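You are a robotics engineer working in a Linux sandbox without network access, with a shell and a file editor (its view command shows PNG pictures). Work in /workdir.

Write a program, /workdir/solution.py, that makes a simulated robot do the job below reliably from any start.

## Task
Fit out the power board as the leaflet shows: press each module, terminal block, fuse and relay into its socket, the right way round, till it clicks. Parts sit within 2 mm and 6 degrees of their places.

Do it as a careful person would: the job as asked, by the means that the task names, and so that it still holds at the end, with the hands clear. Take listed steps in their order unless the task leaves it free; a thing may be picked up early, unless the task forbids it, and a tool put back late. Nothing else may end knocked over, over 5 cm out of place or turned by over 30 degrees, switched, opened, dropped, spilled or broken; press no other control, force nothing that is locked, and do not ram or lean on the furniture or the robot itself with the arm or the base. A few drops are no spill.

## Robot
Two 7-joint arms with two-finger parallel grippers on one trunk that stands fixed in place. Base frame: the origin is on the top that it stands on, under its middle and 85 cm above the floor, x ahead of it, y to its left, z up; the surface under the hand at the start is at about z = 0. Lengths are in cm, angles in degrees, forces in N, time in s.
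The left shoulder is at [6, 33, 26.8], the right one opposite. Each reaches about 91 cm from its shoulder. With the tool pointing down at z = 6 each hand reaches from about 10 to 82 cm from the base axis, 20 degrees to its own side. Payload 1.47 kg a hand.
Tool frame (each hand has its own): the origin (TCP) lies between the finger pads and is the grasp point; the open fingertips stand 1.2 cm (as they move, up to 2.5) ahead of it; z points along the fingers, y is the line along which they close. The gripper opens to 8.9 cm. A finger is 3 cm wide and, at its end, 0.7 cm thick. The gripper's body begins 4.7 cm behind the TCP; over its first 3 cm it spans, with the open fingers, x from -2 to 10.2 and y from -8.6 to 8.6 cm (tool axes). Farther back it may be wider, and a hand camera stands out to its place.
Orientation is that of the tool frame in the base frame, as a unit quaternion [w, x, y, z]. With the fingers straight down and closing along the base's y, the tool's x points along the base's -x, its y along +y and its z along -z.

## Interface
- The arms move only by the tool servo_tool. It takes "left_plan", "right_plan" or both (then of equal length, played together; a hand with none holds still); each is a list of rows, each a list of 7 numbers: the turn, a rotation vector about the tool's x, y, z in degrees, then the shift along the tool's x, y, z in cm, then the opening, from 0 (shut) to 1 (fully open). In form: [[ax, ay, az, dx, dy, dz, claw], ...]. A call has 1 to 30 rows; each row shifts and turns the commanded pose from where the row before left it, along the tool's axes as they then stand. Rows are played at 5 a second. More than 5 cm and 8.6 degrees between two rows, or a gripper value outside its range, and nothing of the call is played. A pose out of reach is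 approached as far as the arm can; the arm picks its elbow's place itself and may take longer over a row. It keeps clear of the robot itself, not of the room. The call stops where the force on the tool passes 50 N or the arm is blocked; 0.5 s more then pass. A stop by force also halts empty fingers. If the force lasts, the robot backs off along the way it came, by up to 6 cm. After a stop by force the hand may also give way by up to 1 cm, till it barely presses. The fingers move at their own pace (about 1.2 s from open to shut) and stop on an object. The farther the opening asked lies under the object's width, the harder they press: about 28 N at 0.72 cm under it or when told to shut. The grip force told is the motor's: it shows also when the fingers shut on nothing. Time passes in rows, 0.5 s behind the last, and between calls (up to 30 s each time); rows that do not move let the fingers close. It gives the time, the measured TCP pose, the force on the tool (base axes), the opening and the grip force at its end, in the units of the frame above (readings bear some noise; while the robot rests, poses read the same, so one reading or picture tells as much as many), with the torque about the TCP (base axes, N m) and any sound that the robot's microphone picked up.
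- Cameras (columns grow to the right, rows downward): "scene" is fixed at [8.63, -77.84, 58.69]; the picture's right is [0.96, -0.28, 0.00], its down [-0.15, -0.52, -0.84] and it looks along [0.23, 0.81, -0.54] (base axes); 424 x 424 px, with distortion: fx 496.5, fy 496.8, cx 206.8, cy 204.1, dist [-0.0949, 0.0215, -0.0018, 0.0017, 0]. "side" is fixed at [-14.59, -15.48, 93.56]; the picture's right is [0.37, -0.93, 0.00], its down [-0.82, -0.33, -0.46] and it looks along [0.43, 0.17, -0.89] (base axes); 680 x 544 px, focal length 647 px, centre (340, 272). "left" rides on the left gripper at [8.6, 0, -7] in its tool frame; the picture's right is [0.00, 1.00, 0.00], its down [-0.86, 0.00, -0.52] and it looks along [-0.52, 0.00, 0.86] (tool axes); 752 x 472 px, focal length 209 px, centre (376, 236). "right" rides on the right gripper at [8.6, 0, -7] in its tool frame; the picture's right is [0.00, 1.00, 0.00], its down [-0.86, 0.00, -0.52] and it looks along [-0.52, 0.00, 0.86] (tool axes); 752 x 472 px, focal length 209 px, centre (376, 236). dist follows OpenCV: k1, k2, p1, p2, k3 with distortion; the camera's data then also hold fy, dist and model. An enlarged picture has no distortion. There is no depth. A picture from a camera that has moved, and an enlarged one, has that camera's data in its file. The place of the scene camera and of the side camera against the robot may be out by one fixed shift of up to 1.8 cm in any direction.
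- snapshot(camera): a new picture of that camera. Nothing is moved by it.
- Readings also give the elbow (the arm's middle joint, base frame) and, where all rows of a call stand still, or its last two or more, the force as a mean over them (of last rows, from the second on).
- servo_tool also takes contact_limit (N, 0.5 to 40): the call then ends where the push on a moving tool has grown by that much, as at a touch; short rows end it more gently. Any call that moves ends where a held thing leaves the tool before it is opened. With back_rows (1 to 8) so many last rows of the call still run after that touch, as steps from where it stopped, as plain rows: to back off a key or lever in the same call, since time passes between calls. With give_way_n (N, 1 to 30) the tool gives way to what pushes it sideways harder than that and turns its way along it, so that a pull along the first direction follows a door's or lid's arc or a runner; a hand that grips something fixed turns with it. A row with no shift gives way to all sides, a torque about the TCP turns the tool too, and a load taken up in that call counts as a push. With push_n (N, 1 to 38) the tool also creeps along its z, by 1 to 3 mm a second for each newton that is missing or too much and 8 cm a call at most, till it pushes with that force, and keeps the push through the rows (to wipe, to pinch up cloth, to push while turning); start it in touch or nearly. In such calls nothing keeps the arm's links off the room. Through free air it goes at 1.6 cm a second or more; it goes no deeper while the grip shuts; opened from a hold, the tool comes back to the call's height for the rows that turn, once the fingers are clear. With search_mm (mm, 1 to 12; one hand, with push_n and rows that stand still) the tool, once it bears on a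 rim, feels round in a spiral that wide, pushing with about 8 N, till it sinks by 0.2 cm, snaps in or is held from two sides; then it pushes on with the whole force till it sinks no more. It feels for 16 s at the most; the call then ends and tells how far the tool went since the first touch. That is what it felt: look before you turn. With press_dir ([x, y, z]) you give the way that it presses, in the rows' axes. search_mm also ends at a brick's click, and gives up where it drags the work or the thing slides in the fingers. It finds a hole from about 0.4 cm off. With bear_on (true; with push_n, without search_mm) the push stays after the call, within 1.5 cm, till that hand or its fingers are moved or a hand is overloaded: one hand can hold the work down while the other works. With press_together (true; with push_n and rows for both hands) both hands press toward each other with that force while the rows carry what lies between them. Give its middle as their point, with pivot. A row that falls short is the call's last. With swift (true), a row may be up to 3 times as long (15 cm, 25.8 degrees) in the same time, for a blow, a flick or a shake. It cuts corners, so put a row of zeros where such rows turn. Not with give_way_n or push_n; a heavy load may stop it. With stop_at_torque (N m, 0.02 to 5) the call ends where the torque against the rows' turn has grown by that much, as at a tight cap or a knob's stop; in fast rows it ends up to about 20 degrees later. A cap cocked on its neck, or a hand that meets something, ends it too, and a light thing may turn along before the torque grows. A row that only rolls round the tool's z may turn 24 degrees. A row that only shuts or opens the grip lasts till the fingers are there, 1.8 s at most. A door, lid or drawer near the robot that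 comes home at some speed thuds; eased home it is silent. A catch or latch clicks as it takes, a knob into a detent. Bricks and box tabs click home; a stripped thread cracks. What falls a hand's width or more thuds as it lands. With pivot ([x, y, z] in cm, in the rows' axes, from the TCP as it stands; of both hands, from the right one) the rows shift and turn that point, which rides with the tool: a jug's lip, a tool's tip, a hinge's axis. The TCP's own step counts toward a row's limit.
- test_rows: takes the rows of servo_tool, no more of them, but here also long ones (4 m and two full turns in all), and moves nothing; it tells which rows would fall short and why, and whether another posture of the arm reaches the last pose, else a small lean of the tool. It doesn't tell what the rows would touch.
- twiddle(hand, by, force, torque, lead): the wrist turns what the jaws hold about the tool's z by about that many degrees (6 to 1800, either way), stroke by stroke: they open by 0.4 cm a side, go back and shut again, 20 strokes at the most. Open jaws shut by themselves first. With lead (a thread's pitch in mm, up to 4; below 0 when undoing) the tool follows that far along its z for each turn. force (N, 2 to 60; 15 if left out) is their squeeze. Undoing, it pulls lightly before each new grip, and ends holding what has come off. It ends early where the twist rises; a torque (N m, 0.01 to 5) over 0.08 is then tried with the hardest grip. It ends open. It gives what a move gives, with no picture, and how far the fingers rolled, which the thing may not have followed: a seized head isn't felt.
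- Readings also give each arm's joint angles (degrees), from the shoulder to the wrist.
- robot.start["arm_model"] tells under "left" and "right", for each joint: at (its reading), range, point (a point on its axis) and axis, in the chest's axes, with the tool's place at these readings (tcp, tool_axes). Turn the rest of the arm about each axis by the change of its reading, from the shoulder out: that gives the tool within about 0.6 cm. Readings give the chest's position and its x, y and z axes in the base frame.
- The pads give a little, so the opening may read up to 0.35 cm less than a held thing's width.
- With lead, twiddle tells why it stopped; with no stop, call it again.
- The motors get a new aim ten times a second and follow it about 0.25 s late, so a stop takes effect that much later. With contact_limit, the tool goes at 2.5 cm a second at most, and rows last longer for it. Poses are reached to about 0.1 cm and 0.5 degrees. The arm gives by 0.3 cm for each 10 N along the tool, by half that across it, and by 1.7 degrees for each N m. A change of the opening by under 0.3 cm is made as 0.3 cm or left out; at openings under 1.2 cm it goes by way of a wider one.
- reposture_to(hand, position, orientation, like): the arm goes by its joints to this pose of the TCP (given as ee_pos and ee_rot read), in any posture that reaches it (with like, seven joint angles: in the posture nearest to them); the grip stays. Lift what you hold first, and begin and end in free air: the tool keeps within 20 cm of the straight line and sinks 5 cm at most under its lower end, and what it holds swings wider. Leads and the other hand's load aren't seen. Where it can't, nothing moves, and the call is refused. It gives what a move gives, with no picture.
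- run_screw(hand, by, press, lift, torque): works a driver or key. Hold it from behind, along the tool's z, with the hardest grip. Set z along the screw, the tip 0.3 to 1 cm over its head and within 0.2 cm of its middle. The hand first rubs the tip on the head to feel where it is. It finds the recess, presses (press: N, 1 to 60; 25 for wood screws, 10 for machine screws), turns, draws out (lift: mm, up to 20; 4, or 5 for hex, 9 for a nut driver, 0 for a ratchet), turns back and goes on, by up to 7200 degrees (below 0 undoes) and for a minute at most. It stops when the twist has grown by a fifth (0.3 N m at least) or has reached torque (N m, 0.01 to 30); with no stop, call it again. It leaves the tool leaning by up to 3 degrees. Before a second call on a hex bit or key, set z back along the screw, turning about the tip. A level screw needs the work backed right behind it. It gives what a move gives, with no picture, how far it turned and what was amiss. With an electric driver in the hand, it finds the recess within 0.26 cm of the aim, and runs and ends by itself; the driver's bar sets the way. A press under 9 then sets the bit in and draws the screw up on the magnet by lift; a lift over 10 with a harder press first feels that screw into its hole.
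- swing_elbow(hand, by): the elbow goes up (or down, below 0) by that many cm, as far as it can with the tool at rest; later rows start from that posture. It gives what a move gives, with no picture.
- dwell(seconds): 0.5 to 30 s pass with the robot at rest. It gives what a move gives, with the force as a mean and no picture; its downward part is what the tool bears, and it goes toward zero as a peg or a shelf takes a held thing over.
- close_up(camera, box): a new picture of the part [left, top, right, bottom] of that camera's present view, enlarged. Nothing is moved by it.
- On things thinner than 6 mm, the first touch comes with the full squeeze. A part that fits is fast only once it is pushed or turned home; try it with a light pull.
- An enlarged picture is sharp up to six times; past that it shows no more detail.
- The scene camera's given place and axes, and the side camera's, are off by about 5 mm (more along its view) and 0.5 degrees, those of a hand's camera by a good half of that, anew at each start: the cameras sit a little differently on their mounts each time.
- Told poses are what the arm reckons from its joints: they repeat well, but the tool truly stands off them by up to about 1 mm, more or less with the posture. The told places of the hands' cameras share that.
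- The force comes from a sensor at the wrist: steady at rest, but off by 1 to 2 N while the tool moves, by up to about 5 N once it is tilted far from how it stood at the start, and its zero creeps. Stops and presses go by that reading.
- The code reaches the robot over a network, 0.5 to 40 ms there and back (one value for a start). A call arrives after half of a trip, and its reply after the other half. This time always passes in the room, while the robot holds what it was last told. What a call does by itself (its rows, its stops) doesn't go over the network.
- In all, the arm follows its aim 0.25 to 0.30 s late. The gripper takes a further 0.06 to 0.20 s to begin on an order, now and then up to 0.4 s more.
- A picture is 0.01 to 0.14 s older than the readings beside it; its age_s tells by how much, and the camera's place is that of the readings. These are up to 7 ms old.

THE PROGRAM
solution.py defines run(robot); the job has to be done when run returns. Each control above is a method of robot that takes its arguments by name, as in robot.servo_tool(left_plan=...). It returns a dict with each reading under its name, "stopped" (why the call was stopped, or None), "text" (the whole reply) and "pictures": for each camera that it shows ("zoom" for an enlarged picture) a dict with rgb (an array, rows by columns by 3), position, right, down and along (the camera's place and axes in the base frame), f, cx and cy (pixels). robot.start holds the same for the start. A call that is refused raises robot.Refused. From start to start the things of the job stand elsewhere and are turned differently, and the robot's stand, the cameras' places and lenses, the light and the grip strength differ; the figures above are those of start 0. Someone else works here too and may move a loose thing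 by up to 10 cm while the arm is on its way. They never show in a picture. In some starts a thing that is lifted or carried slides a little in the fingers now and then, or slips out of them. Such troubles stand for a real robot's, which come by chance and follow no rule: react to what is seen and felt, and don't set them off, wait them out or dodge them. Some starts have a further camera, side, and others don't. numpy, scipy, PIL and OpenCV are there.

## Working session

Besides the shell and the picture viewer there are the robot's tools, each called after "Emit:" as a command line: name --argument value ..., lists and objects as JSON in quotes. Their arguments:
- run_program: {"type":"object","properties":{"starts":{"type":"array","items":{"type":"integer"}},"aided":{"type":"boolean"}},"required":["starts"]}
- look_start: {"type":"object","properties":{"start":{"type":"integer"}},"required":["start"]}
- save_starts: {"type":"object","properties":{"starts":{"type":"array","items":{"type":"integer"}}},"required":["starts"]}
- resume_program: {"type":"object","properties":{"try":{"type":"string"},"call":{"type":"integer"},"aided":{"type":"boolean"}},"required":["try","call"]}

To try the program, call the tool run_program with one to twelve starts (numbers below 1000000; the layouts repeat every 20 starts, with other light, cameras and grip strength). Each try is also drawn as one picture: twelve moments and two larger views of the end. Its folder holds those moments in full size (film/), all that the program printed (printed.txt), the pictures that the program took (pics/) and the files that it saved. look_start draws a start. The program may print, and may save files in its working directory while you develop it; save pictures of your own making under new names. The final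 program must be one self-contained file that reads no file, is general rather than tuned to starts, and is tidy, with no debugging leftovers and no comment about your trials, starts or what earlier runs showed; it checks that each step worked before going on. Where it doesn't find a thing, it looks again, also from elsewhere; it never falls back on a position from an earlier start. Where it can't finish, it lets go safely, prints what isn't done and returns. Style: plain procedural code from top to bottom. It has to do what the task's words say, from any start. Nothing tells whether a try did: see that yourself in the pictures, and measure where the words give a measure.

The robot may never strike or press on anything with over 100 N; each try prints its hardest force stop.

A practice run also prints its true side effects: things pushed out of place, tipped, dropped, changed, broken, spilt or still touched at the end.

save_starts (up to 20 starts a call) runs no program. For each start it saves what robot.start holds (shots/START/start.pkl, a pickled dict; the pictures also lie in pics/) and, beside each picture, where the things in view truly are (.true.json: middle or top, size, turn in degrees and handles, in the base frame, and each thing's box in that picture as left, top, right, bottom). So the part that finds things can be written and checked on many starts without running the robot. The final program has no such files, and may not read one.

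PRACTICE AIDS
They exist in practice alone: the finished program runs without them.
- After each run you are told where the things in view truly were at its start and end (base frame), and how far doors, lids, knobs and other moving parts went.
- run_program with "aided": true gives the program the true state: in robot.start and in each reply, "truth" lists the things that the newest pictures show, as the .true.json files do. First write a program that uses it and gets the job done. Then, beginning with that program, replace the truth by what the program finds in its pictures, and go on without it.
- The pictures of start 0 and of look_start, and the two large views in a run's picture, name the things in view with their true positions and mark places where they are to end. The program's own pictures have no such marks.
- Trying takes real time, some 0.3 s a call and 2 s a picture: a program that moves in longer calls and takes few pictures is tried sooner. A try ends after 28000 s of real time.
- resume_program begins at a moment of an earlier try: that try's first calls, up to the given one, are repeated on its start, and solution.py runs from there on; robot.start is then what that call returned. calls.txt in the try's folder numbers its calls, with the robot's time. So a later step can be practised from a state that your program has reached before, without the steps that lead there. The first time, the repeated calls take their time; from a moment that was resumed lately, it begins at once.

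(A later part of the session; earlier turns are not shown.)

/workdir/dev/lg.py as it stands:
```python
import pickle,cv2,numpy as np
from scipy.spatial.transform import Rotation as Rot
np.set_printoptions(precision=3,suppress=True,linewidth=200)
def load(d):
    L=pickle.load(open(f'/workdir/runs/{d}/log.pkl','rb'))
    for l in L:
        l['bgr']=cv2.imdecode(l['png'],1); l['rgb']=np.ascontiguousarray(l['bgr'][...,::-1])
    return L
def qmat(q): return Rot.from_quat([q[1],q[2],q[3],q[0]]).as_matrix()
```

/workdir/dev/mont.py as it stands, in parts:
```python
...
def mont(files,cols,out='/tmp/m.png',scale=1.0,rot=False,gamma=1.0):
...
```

Emit:
run_program --starts '[2,22]' --aided true

```text
start 2: the program ran to its end; ended at 479 s after 351 calls; force stops 1, the hardest at 50 N; side effects: none; picture: runs/006_start2/film.png
truly, at the start (base frame, cm): plug-in relay middle [27.1, 18.6, 1.8], turned 125.0 degrees; plug-in relay middle [30.7, 2.7, 2.7], turned -57.0 degrees; red blade fuse middle [23.0, 4.8, 2.2], turned -90.0 degrees; blue blade fuse middle [17.5, 0.2, 0.2], turned 154.0 degrees; yellow blade fuse middle [18.8, 13.1, 0.2], turned -171.0 degrees; small terminal block middle [17.3, -27.1, 1.0], turned 107.0 degrees; large terminal block middle [23.0, -27.8, 1.9], turned -85.0 degrees; driver module middle [33.4, -33.4, 1.9], turned -175.0 degrees; controller module middle [31.2, -27.8, 1.6], turned -96.0 degrees; fifth-lowest-row far-right drawer middle [66.4, -30.9, 26.2], slid to 0.4 (shut 0.0, open 11.8); motors drawer middle [66.8, -30.9, 30.7], slid to 0.0 (shut 0.0, open 11.8); terminals drawer middle [66.9, 4.9, 30.7], slid to 0.0 (shut 0.0, open 11.8); boards drawer middle [66.8, 7.9, 35.0], slid to 0.0 (shut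 0.0, open 11.8); proto drawer middle [66.8, -27.9, 35.0], slid to 0.0 (shut 0.0, open 11.8); relays drawer middle [66.9, 10.8, 30.7], slid to 0.0 (shut 0.0, open 11.8); nuts drawer middle [66.8, -24.9, 30.7], slid to 0.0 (shut 0.0, open 11.8)
truly, at the end (base frame, cm): plug-in relay middle [27.1, 18.6, 1.8], turned 125.0 degrees; plug-in relay middle [31.3, 3.2, 2.3], turned -22.0 degrees; red blade fuse middle [23.0, 4.8, 2.2], turned -90.0 degrees; blue blade fuse middle [17.5, 0.2, 0.2], turned 154.0 degrees; yellow blade fuse middle [18.8, 13.1, 0.2], turned -171.0 degrees; small terminal block middle [17.3, -27.1, 1.0], turned 107.0 degrees; large terminal block middle [23.0, -27.8, 1.9], turned -85.0 degrees; driver module middle [33.6, -33.5, 1.9], turned -175.0 degrees; controller module middle [20.0, -23.6, 1.6], turned 72.0 degrees; battery pack middle [28.5, 25.4, 4.6], turned -92.0 degrees; sweep button middle [23.1, 25.2, 3.3], slid to -0.0 (shut 0.0, open 0.3); servo horn middle [29.5, 32.0, 7.1], turned to -0.0 degrees (shut -92.0, open 92.0); servo tester switch middle [23.2, 28.8, 3.2], turned to -12.0 degrees (shut -12.0, open 12.0); servo tester middle [26.1, 29.3, 3.5], turned -92.0 degrees; servo angle dial middle [23.8, 33.2, 3.9], turned to 0.0 degrees (shut -90.0, open 90.0); jumper wire middle [20.6, 37.8, 0.2], turned 50.0 degrees
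truly, parts that move: fifth-lowest-row far-right drawer slides from 0 (shut) to 118 (open) mm: 4 at the start, 4 to 4 on the way, 4 at the end; motors drawer slides from 0 (shut) to 118 (open) mm: 0 at the start, 0 to 0 on the way, 0 at the end; terminals drawer slides from 0 (shut) to 118 (open) mm: 0 at the start, 0 to 0 on the way, 0 at the end; boards drawer slides from 0 (shut) to 118 (open) mm: 0 at the start, 0 to 0 on the way, 0 at the end; proto drawer slides from 0 (shut) to 118 (open) mm: 0 at the start, 0 to 0 on the way, 0 at the end; relays drawer slides from 0 (shut) to 118 (open) mm: 0 at the start, 0 to 0 on the way, 0 at the end; nuts drawer slides from 0 (shut) to 118 (open) mm: 0 at the start, 0 to 0 on the way, 0 at the end; fifth-lowest-row second-from-left drawer slides from 0 (shut) to 118 (open) mm: 0 at the start, 0 to 0 on the way, 0 at the end
right 8.89 8.88 [23.98, -33.02, 8.2] [-0.2, -0.5, 0.1] None 
right 6 6.0 [23.98, -33.02, 8.19] [-0.2, -0.1, 0.2] None 
right 4 4.0 [23.98, -33.02, 8.19] [-0.3, -0.2, 0.1] None 
right 3 3.0 [23.98, -33.02, 8.19] [-0.2, -0.3, 0.1] None 
right 2 2.0 [23.98, -33.02, 8.18] [-0.3, -0.3, 0.1] None 
right 1.2 1.2 [23.98, -33.02, 8.18] [-0.2, -0.2, 0.2] None 
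right 0 0.0 [23.98, -33.02, 8.17] [-0.1, -0.3, 0.2] None 1.7]
right_elbow: [-8.49, -58.9, 25.22]
right joints allow a turn about the tool's z of: [320.0, 0.0]
chest position: [0.0, 0.01, 26.79]
chest axes: [[1.0, 0.0, 0.0], [0.0, 1.0, 0.0], [0.0, 0.0, 1.0]]
left 8.89 8.88 [27.93, 7.8, 5.7] [-0.6, 0.4, 0.8] stopped in row 2 (left hand): the force on the tool changed by as much as was asked; the commanded pose now lies on the row's line, as far along as the tool got 
left 6 6.2 [27.87, 8.13, 3.19] [-1.2, 1.8, 4.8] stopped in row 2 (left hand): the force on the tool changed by as much as was asked; the commanded pose now lies on the row's line, as far along as the tool got 
left 4 4.04 [28.07, 7.93, 3.29] [-0.1, -0.2, 0.2] stopped in row 6 (left hand): the force on the tool changed by as much as was asked; the commanded pose now lies on the row's line, as far along as the tool got 
left 3 2.96 [27.9, 7.99, 3.39] [-0.3, -0.1, 0.8] stopped in row 5 (left hand): the force on the tool changed by as much as was asked; the commanded pose now lies on the row's line, as far along as the tool got 
left 2 2.04 [27.98, 8.0, 3.43] [-0.1, 0.4, 0.5] stopped in row 6 (left hand): the force on the tool changed by as much as was asked; the commanded pose now lies on the row's line, as far along as the tool got 
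left 1.2 1.24 [28.02, 8.0, 3.41] [-0.1, 0.3, 0.6] stopped in row 6 (left hand): the force on the tool changed by as much as was asked; the commanded pose now lies on the row's line, as far along as the tool got 
left 0 0.0 [27.98, 7.94, 3.3] [-0.1, 0.1, 0.8] stopped in row 6 (left hand): the force on the tool changed by as much as was asked; the commanded pose now lies on the row's line, as far along as the tool got ]]
stops so far: 1, the hardest at 50 N
stopped in row 6 (left hand): the force on the tool changed by as much as was asked; the commanded pose now lies on the row's line, as far along as the tool got
large 2.16 28.1
small 0.0 22.3
driver 1.4 28.3
ctrl 1.8 28.3
red 0.52 26.5
relay 2.81 28.1

start 22: the program ran to its end; ended at 460 s after 351 calls; force stops 0; side effects: none; picture: runs/006_start22/film.png
truly, at the start (base frame, cm): plug-in relay middle [27.1, 18.6, 1.8], turned 125.0 degrees; plug-in relay middle [30.7, 2.7, 2.7], turned -57.0 degrees; red blade fuse middle [23.0, 4.8, 2.2], turned -90.0 degrees; blue blade fuse middle [17.5, 0.2, 0.2], turned 154.0 degrees; yellow blade fuse middle [18.8, 13.1, 0.2], turned -171.0 degrees; small terminal block middle [17.3, -27.1, 1.0], turned 107.0 degrees; large terminal block middle [23.0, -27.8, 1.9], turned -85.0 degrees; driver module middle [33.4, -33.4, 1.9], turned -175.0 degrees; controller module middle [31.2, -27.8, 1.6], turned -96.0 degrees; power board leaflet middle [47.9, -12.1, 13.3], turned -90.0 degrees; nuts drawer middle [66.8, -24.9, 30.7], slid to 0.0 (shut 0.0, open 11.8); fifth-lowest-row seventh-from-left drawer middle [66.8, -24.9, 26.2], slid to 0.0 (shut 0.0, open 11.8); fifth-lowest-row sixth-from-left drawer middle [66.8, -19.0, 26.2], slid to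 0.0 (shut 0.0, open 11.8); motors drawer middle [66.8, -30.9, 30.7], slid to 0.0 (shut 0.0, open 11.8); fifth-lowest-row far-right drawer middle [66.4, -30.9, 26.2], slid to 0.4 (shut 0.0, open 11.8); terminals drawer middle [66.9, 4.9, 30.7], slid to 0.0 (shut 0.0, open 11.8)
truly, at the end (base frame, cm): plug-in relay middle [27.1, 18.6, 1.8], turned 125.0 degrees; plug-in relay middle [31.5, 2.8, 2.3], turned -7.0 degrees; red blade fuse middle [23.0, 4.8, 2.2], turned -90.0 degrees; blue blade fuse middle [17.5, 0.2, 0.2], turned 154.0 degrees; yellow blade fuse middle [18.8, 13.1, 0.2], turned -171.0 degrees; small terminal block middle [17.3, -27.1, 1.0], turned 107.0 degrees; large terminal block middle [23.0, -27.8, 1.9], turned -85.0 degrees; driver module middle [26.7, -35.0, 1.9], turned 128.0 degrees; controller module middle [31.3, -27.8, 1.6], turned -96.0 degrees; battery pack middle [29.0, 25.2, 4.6], turned -89.0 degrees; sweep button middle [23.6, 24.7, 3.3], slid to -0.0 (shut 0.0, open 0.3); servo tester switch middle [23.6, 28.3, 3.2], turned to -12.0 degrees (shut -12.0, open 12.0); servo horn middle [29.7, 31.8, 7.1], turned to 0.0 degrees (shut -92.0, open 92.0); servo tester middle [26.4, 29.0, 3.5], turned -89.0 degrees; servo angle dial middle [23.9, 32.7, 3.9], turned to 0.0 degrees (shut -90.0, open 90.0); jumper wire middle [20.6, 37.8, 0.2], turned 50.0 degrees
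truly, parts that move: nuts drawer slides from 0 (shut) to 118 (open) mm: 0 at the start, 0 to 0 on the way, 0 at the end; fifth-lowest-row seventh-from-left drawer slides from 0 (shut) to 118 (open) mm: 0 at the start, 0 to 0 on the way, 0 at the end; fifth-lowest-row sixth-from-left drawer slides from 0 (shut) to 118 (open) mm: 0 at the start, 0 to 0 on the way, 0 at the end; motors drawer slides from 0 (shut) to 118 (open) mm: 0 at the start, 0 to 0 on the way, 0 at the end; fifth-lowest-row far-right drawer slides from 0 (shut) to 118 (open) mm: 4 at the start, 4 to 4 on the way, 4 at the end; terminals drawer slides from 0 (shut) to 118 (open) mm: 0 at the start, 0 to 0 on the way, 0 at the end; relays drawer slides from 0 (shut) to 118 (open) mm: 0 at the start, 0 to 0 on the way, 0 at the end; fifth-lowest-row second-from-left drawer slides from 0 (shut) to 118 (open) mm: 0 at the start, 0 to 0 on the way, 0 at the end
right 8.89 8.88 [24.11, -32.98, 7.99] [0.0, -0.9, 0.4] None 
right 6 5.99 [24.1, -32.98, 7.99] [0.2, -0.6, 0.4] None 
right 4 4.0 [24.1, -32.98, 7.99] [0.1, -0.7, 0.2] None 
right 3 3.0 [24.1, -32.98, 7.98] [0.2, -0.6, 0.5] None 
right 2 2.0 [24.1, -32.98, 7.98] [0.2, -0.7, 0.5] None 
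right 1.2 1.18 [24.1, -32.98, 7.98] [0.1, -0.6, 0.3] None 
right 0 0.0 [24.1, -32.98, 7.97] [0.1, -0.5, 0.4] None .4]
right_elbow: [-8.61, -58.92, 24.92]
right joints allow a turn about the tool's z of: [320.0, 0.0]
chest position: [0.01, -0.0, 26.8]
chest axes: [[1.0, 0.0, 0.0], [0.0, 1.0, 0.0], [0.0, 0.0, 1.0]]
left 8.89 8.88 [27.98, 7.95, 2.13] [0.2, 0.3, 0.7] stopped in row 6 (left hand): the force on the tool changed by as much as was asked; the commanded pose now lies on the row's line, as far along as the tool got 
left 6 5.99 [27.97, 8.02, 3.02] [0.3, 0.2, 0.4] stopped in row 5 (left hand): the force on the tool changed by as much as was asked; the commanded pose now lies on the row's line, as far along as the tool got 
left 4 4.0 [27.97, 7.95, 3.34] [-0.1, 0.4, -0.1] stopped in row 5 (left hand): the force on the tool changed by as much as was asked; the commanded pose now lies on the row's line, as far along as the tool got 
left 3 3.0 [27.98, 7.92, 3.43] [-0.2, 0.7, 0.5] stopped in row 5 (left hand): the force on the tool changed by as much as was asked; the commanded pose now lies on the row's line, as far along as the tool got 
left 2 2.0 [28.0, 7.96, 3.44] [0.1, 0.3, 0.5] stopped in row 6 (left hand): the force on the tool changed by as much as was asked; the commanded pose now lies on the row's line, as far along as the tool got 
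left 1.2 1.18 [28.03, 7.98, 3.43] [0.1, 0.3, 0.3] stopped in row 6 (left hand): the force on the tool changed by as much as was asked; the commanded pose now lies on the row's line, as far along as the tool got 
left 0 0.0 [27.98, 7.98, 3.36] [-0.1, 0.3, 0.2] stopped in row 6 (left hand): the force on the tool changed by as much as was asked; the commanded pose now lies on the row's line, as far along as the tool got 0.0], [0.0, 1.0, 0.0], [0.0, 0.0, 1.0]]
stopped in row 6 (left hand): the force on the tool changed by as much as was asked; the commanded pose now lies on the row's line, as far along as the tool got
large 2.15 28.2
small 0.0 22.6
driver 0.0 22.8
ctrl 1.85 28.0
red 0.52 26.3
relay 2.81 28.2
```

```bash
ls /workdir/runs; cat /workdir/runs/006*/printed.txt
```

```text
002_start3
003_start0
004_start2
005_start2
006_start2
006_start22
right 8.89 8.88 [23.98, -33.02, 8.2] [-0.2, -0.5, 0.1] None 
right 6 6.0 [23.98, -33.02, 8.19] [-0.2, -0.1, 0.2] None 
right 4 4.0 [23.98, -33.02, 8.19] [-0.3, -0.2, 0.1] None 
right 3 3.0 [23.98, -33.02, 8.19] [-0.2, -0.3, 0.1] None 
right 2 2.0 [23.98, -33.02, 8.18] [-0.3, -0.3, 0.1] None 
right 1.2 1.2 [23.98, -33.02, 8.18] [-0.2, -0.2, 0.2] None 
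right 0 0.0 [23.98, -33.02, 8.17] [-0.1, -0.3, 0.2] None 1.7]
right_elbow: [-8.49, -58.9, 25.22]
right joints allow a turn about the tool's z of: [320.0, 0.0]
chest position: [0.0, 0.01, 26.79]
chest axes: [[1.0, 0.0, 0.0], [0.0, 1.0, 0.0], [0.0, 0.0, 1.0]]
left 8.89 8.88 [27.93, 7.8, 5.7] [-0.6, 0.4, 0.8] stopped in row 2 (left hand): the force on the tool changed by as much as was asked; the commanded pose now lies on the row's line, as far along as the tool got 
left 6 6.2 [27.87, 8.13, 3.19] [-1.2, 1.8, 4.8] stopped in row 2 (left hand): the force on the tool changed by as much as was asked; the commanded pose now lies on the row's line, as far along as the tool got 
left 4 4.04 [28.07, 7.93, 3.29] [-0.1, -0.2, 0.2] stopped in row 6 (left hand): the force on the tool changed by as much as was asked; the commanded pose now lies on the row's line, as far along as the tool got 
left 3 2.96 [27.9, 7.99, 3.39] [-0.3, -0.1, 0.8] stopped in row 5 (left hand): the force on the tool changed by as much as was asked; the commanded pose now lies on the row's line, as far along as the tool got 
left 2 2.04 [27.98, 8.0, 3.43] [-0.1, 0.4, 0.5] stopped in row 6 (left hand): the force on the tool changed by as much as was asked; the commanded pose now lies on the row's line, as far along as the tool got 
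left 1.2 1.24 [28.02, 8.0, 3.41] [-0.1, 0.3, 0.6] stopped in row 6 (left hand): the force on the tool changed by as much as was asked; the commanded pose now lies on the row's line, as far along as the tool got 
left 0 0.0 [27.98, 7.94, 3.3] [-0.1, 0.1, 0.8] stopped in row 6 (left hand): the force on the tool changed by as much as was asked; the commanded pose now lies on the row's line, as far along as the tool got ]]
stops so far: 1, the hardest at 50 N
stopped in row 6 (left hand): the force on the tool changed by as much as was asked; the commanded pose now lies on the row's line, as far along as the tool got
large 2.16 28.1
small 0.0 22.3
driver 1.4 28.3
ctrl 1.8 28.3
red 0.52 26.5
relay 2.81 28.1
right 8.89 8.88 [24.11, -32.98, 7.99] [0.0, -0.9, 0.4] None 
right 6 5.99 [24.1, -32.98, 7.99] [0.2, -0.6, 0.4] None 
right 4 4.0 [24.1, -32.98, 7.99] [0.1, -0.7, 0.2] None 
right 3 3.0 [24.1, -32.98, 7.98] [0.2, -0.6, 0.5] None 
right 2 2.0 [24.1, -32.98, 7.98] [0.2, -0.7, 0.5] None 
right 1.2 1.18 [24.1, -32.98, 7.98] [0.1, -0.6, 0.3] None 
right 0 0.0 [24.1, -32.98, 7.97] [0.1, -0.5, 0.4] None .4]
right_elbow: [-8.61, -58.92, 24.92]
right joints allow a turn about the tool's z of: [320.0, 0.0]
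chest position: [0.01, -0.0, 26.8]
chest axes: [[1.0, 0.0, 0.0], [0.0, 1.0, 0.0], [0.0, 0.0, 1.0]]
left 8.89 8.88 [27.98, 7.95, 2.13] [0.2, 0.3, 0.7] stopped in row 6 (left hand): the force on the tool changed by as much as was asked; the commanded pose now lies on the row's line, as far along as the tool got 
left 6 5.99 [27.97, 8.02, 3.02] [0.3, 0.2, 0.4] stopped in row 5 (left hand): the force on the tool changed by as much as was asked; the commanded pose now lies on the row's line, as far along as the tool got 
left 4 4.0 [27.97, 7.95, 3.34] [-0.1, 0.4, -0.1] stopped in row 5 (left hand): the force on the tool changed by as much as was asked; the commanded pose now lies on the row's line, as far along as the tool got 
left 3 3.0 [27.98, 7.92, 3.43] [-0.2, 0.7, 0.5] stopped in row 5 (left hand): the force on the tool changed by as much as was asked; the commanded pose now lies on the row's line, as far along as the tool got 
left 2 2.0 [28.0, 7.96, 3.44] [0.1, 0.3, 0.5] stopped in row 6 (left hand): the force on the tool changed by as much as was asked; the commanded pose now lies on the row's line, as far along as the tool got 
left 1.2 1.18 [28.03, 7.98, 3.43] [0.1, 0.3, 0.3] stopped in row 6 (left hand): the force on the tool changed by as much as was asked; the commanded pose now lies on the row's line, as far along as the tool got 
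left 0 0.0 [27.98, 7.98, 3.36] [-0.1, 0.3, 0.2] stopped in row 6 (left hand): the force on the tool changed by as much as was asked; the commanded pose now lies on the row's line, as far along as the tool got 0.0], [0.0, 1.0, 0.0], [0.0, 0.0, 1.0]]
stopped in row 6 (left hand): the force on the tool changed by as much as was asked; the commanded pose now lies on the row's line, as far along as the tool got
large 2.15 28.2
small 0.0 22.6
driver 0.0 22.8
ctrl 1.85 28.0
red 0.52 26.3
relay 2.81 28.2
```

View /workdir/runs/006_start22/film.png

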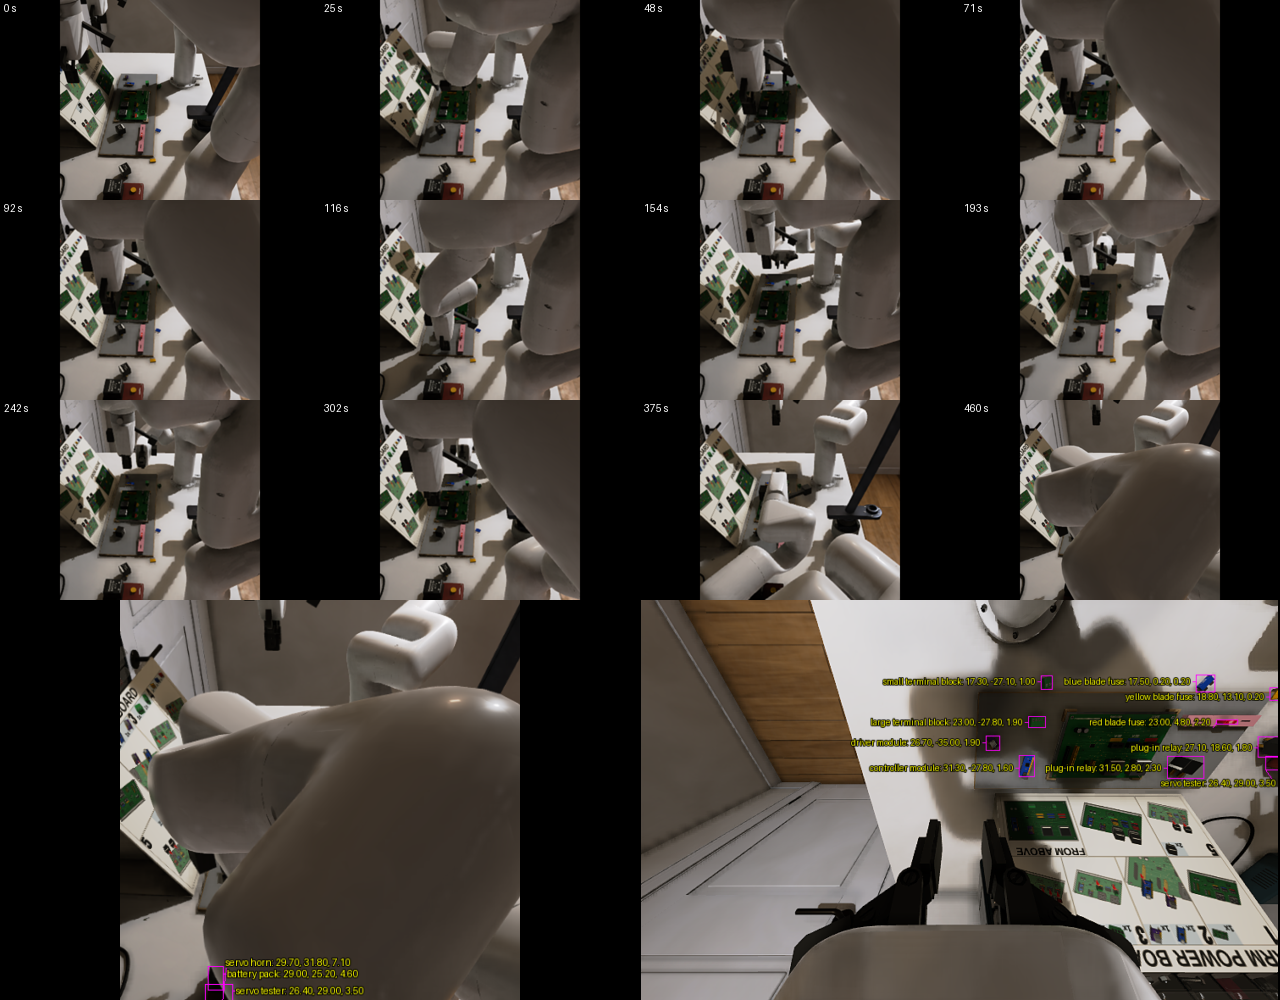

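```bash
cd /workdir/dev; python3 -c "
from lg import *; from mont import mont
L=load('006_start22')
for i,l in enumerate(L):
    h=l.get('holder',l['hand']);s=l['state'];R=qmat(s[h+'_ee_rot']);p=np.array(s[h+'_ee_pos'])
    if i<26 or i%7==0: print(i,l['tag'],h,p,R[:,2].round(1),s[h+'_joint angles'],s[h+'_elbow'])
print([ (i,l['tag']) for i,l in enumerate(L) if 'own' in l['tag']])
mont([l['bgr'] for l in L[16:28]],3,gamma=0.7,scale=.66)
"
```

```text
0 board left [ 25.07 -13.02  13.89] [ 0.  0. -1.] [53.0, 11.7, 15.2, 118.4, -4.0, 50.3, -109.7] [11.49, 23.49, 54.49]
1 board left [ 31.34 -12.95  13.81] [-0.5 -0.  -0.9] [38.3, 30.6, 16.0, 92.9, 16.3, 76.3, -133.0] [20.2, 19.89, 49.5]
2 board left [27.11 -6.91 12.6 ] [-0.2 -0.5 -0.9] [32.8, -1.7, 22.9, 142.7, 55.7, 31.3, -173.9] [8.21, 29.08, 56.21]
3 board left [ 27.15 -17.57  12.59] [-0.2  0.4 -0.9] [56.8, 43.8, 15.8, 70.6, -8.4, 91.7, -105.6] [17.89, 12.2, 44.5]
4 board left [ 27.84 -13.61  14.2 ] [-0.  -0.2 -1. ] [55.8, 9.0, 7.9, 123.9, 5.3, 38.4, -30.5] [10.89, 24.59, 54.91]
5 board left [ 24.28 -13.07  13.74] [ 0.5  0.  -0.9] [74.9, 9.3, 3.7, 125.4, -42.9, 47.6, 108.8] [8.29, 23.4, 54.91]
6 board left [27.78 -9.47 13.69] [-0.  -0.5 -0.9] [74.9, -1.4, -12.1, 143.3, 50.3, 17.1, -73.0] [8.2, 28.99, 56.2]
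7 board left [ 25.07 -12.98  14.  ] [-0. -0. -1.] [74.0, 11.1, -6.9, 118.6, 1.9, 50.2, -114.1] [9.59, 22.79, 54.49]
8 board right [ 25.   -13.1   13.95] [ 0.  0. -1.] [76.7, -37.7, -31.5, 161.2, -23.2, 54.5, -115.2] [5.41, -47.58, 52.7]
9 board right [ 31.4  -12.93  13.73] [-0.5  0.  -0.9] [94.7, 1.6, -66.4, 131.8, 15.7, 75.3, -159.6] [10.6, -29.71, 56.0]
10 board right [27.41 -7.52 12.73] [-0.2 -0.5 -0.9] [110.6, 10.4, -58.3, 127.2, 1.4, 76.0, -128.0] [7.39, -23.91, 55.1]
11 board right [ 27.17 -19.03  12.59] [-0.2  0.5 -0.9] [66.7, -65.3, -69.0, 167.6, -33.4, 55.2, -142.8] [0.31, -58.7, 40.79]
12 board right [ 27.76 -12.35  14.3 ] [ 0.   0.2 -1. ] [63.0, -35.8, -26.2, 163.3, -10.6, 43.4, -42.3] [2.02, -45.89, 53.31]
13 board right [ 24.37 -13.    13.66] [ 0.5 -0.  -0.9] [40.2, -52.3, 32.8, 177.7, -2.7, 36.1, 66.7] [-11.51, -44.09, 48.21]
14 board right [ 25.65 -14.13  13.7 ] [ 0.4  0.3 -0.9] [95.9, -101.7, -62.6, 180.8, -88.2, 87.5, 61.2] [13.7, -61.47, 23.2]
15 board right [ 25.05 -13.04  13.93] [ 0.  0. -1.] [124.1, -88.5, -63.8, 155.1, -65.6, 99.2, -78.8] [26.3, -54.61, 29.91]
16 fingers right [ 24.   -31.61  15.95] [ 0.   0.1 -1. ] [71.7, -115.6, -51.2, 166.5, -53.2, 116.6, -118.7] [1.2, -60.71, 17.09]
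17 fingers right [ 24.   -31.62  15.95] [ 0.   0.1 -1. ] [71.7, -115.6, -51.2, 166.5, -53.2, 116.6, -118.7] [1.09, -60.72, 17.11]
18 fingers_own right [ 24.   -31.62  15.95] [ 0.   0.1 -1. ] [71.7, -115.6, -51.2, 166.5, -53.2, 116.6, -118.7] [1.09, -60.72, 17.11]
19 fingers right [ 24.05 -17.54  19.01] [0. 1. 0.] [30.4, -89.4, -119.4, 176.3, -27.9, 62.7, -92.5] [-17.02, -51.81, 24.5]
20 fingers right [ 24.06 -17.53  19.01] [0. 1. 0.] [30.5, -89.4, -119.4, 176.3, -27.9, 62.6, -92.5] [-16.99, -51.81, 24.5]
21 large right [ 24.08 -17.56  19.  ] [-0.  1.  0.] [24.9, -100.7, -127.0, 174.6, -40.4, 70.1, -172.0] [-17.79, -48.7, 18.22]
22 large right [ 24.08 -17.56  19.  ] [-0.  1.  0.] [24.9, -100.7, -127.0, 174.6, -40.4, 70.1, -172.0] [-17.8, -48.71, 18.29]
23 large_own right [ 24.08 -17.56  19.  ] [-0.  1.  0.] [24.9, -100.7, -127.0, 174.6, -40.4, 70.1, -172.0] [-17.8, -48.71, 18.29]
24 large right [ 23.92 -17.43  19.02] [ 0.  1. -0.] [33.5, -81.1, -112.7, 177.6, -16.6, 59.0, -101.6] [-15.69, -53.21, 29.39]
25 large right [ 23.92 -17.43  19.02] [ 0.  1. -0.] [33.5, -81.1, -112.7, 177.6, -16.6, 59.0, -101.6] [-15.69, -53.21, 29.39]
28 small right [ 24.02 -17.59  18.97] [-0.  1. -0.] [24.1, -101.2, -127.4, 174.6, -41.2, 70.7, -171.7] [-18.0, -48.27, 17.99]
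35 driver right [ 23.99 -17.44  19.02] [-0.  1. -0.] [26.6, -97.2, -124.8, 175.4, -37.3, 67.6, -175.0] [-17.71, -49.7, 20.12]
42 ctrl right [ 24.02 -17.5   18.96] [-0.  1.  0.] [26.2, -97.0, -125.2, 175.4, -37.3, 67.6, -175.5] [-17.9, -49.5, 20.17]
49 red left [24.11 -8.47 19.11] [ 0. -1. -0.] [141.7, -92.2, -113.5, 165.2, -27.9, -38.4, -174.1] [31.89, 47.31, 23.61]
56 relay left [24.05 -8.54 18.98] [ 0. -1.  0.] [150.8, -78.0, -119.7, 161.8, -44.9, -47.8, -151.8] [33.7, 43.29, 30.41]
[(18, 'fingers_own'), (23, 'large_own'), (30, 'small_own'), (37, 'driver_own'), (44, 'ctrl_own'), (51, 'red_own'), (58, 'relay_own')]
```

View /tmp/m.png

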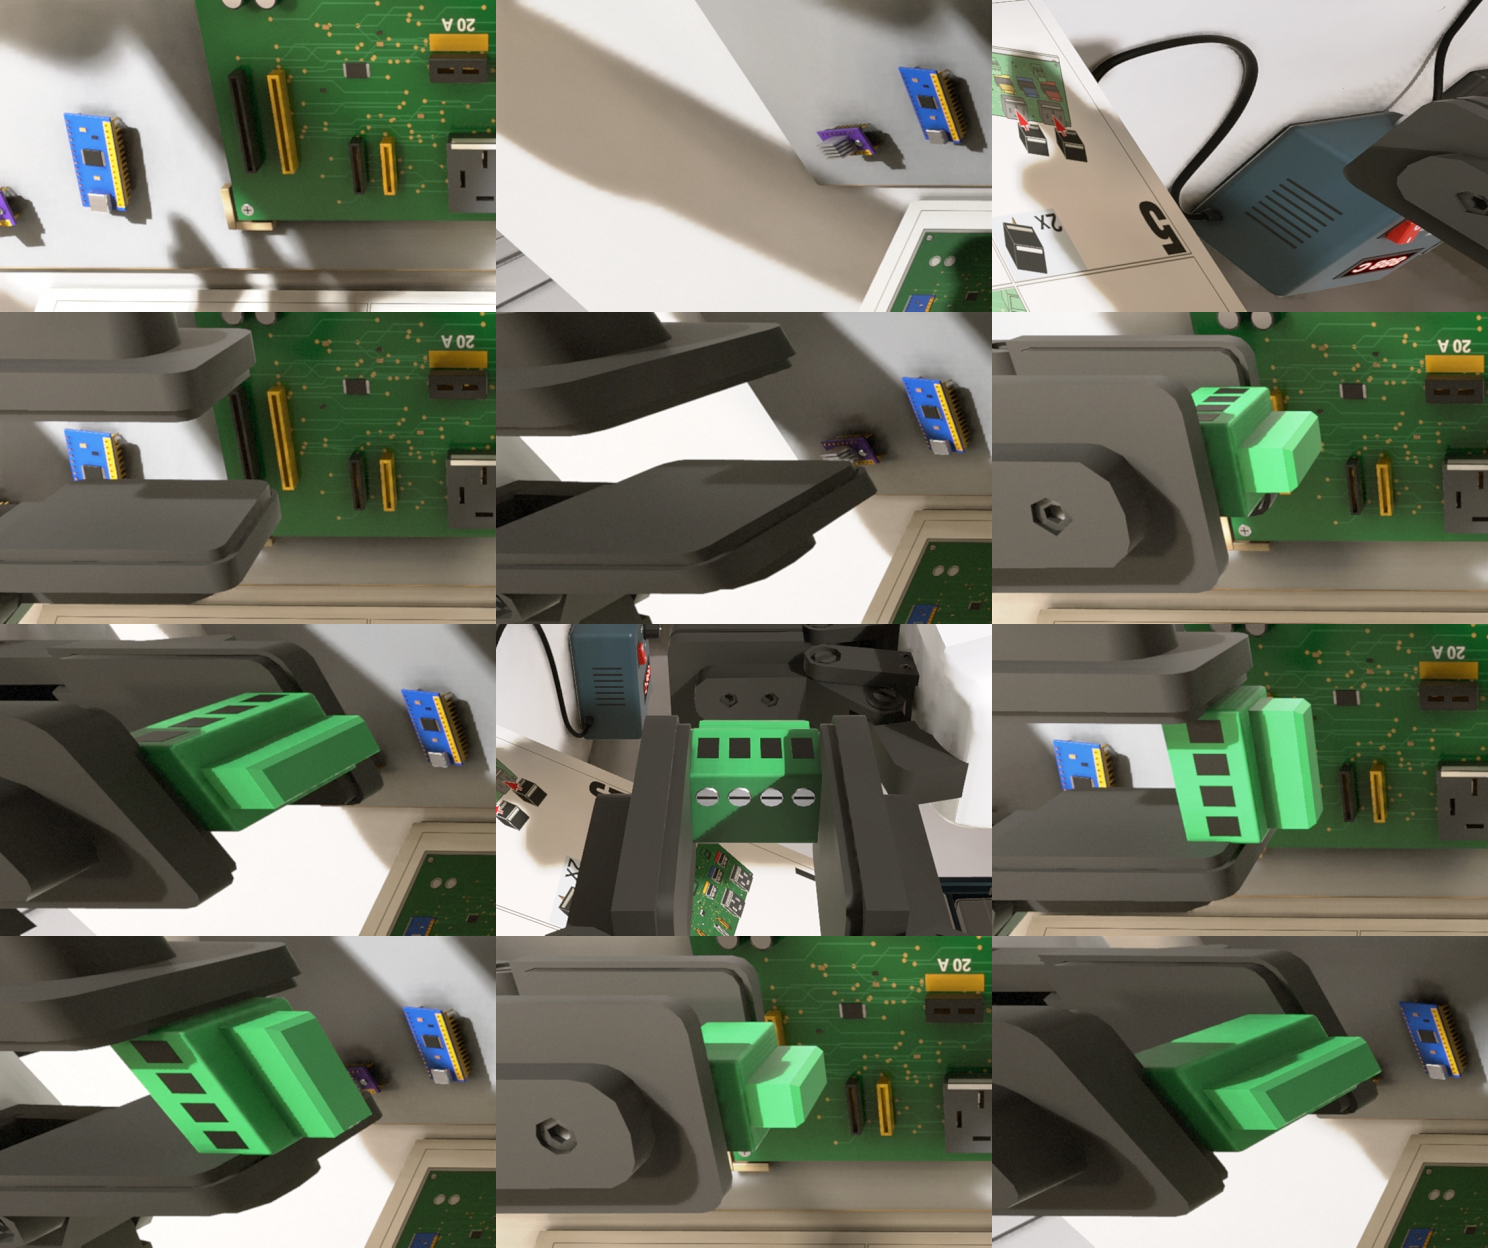

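```bash
cd /workdir/dev; python3 -c "
from lg import *; from mont import mont
L=load('006_start22');M=load('006_start2')
mont([l['bgr'][:,100:650] for l in [M[35],M[36],M[37],M[38],L[42],L[43],L[44],L[45],L[49],L[50],L[51],L[52],L[56],L[57],L[58],L[60]]],4,gamma=0.7,scale=.7)
"
```

```text
(no output)
```

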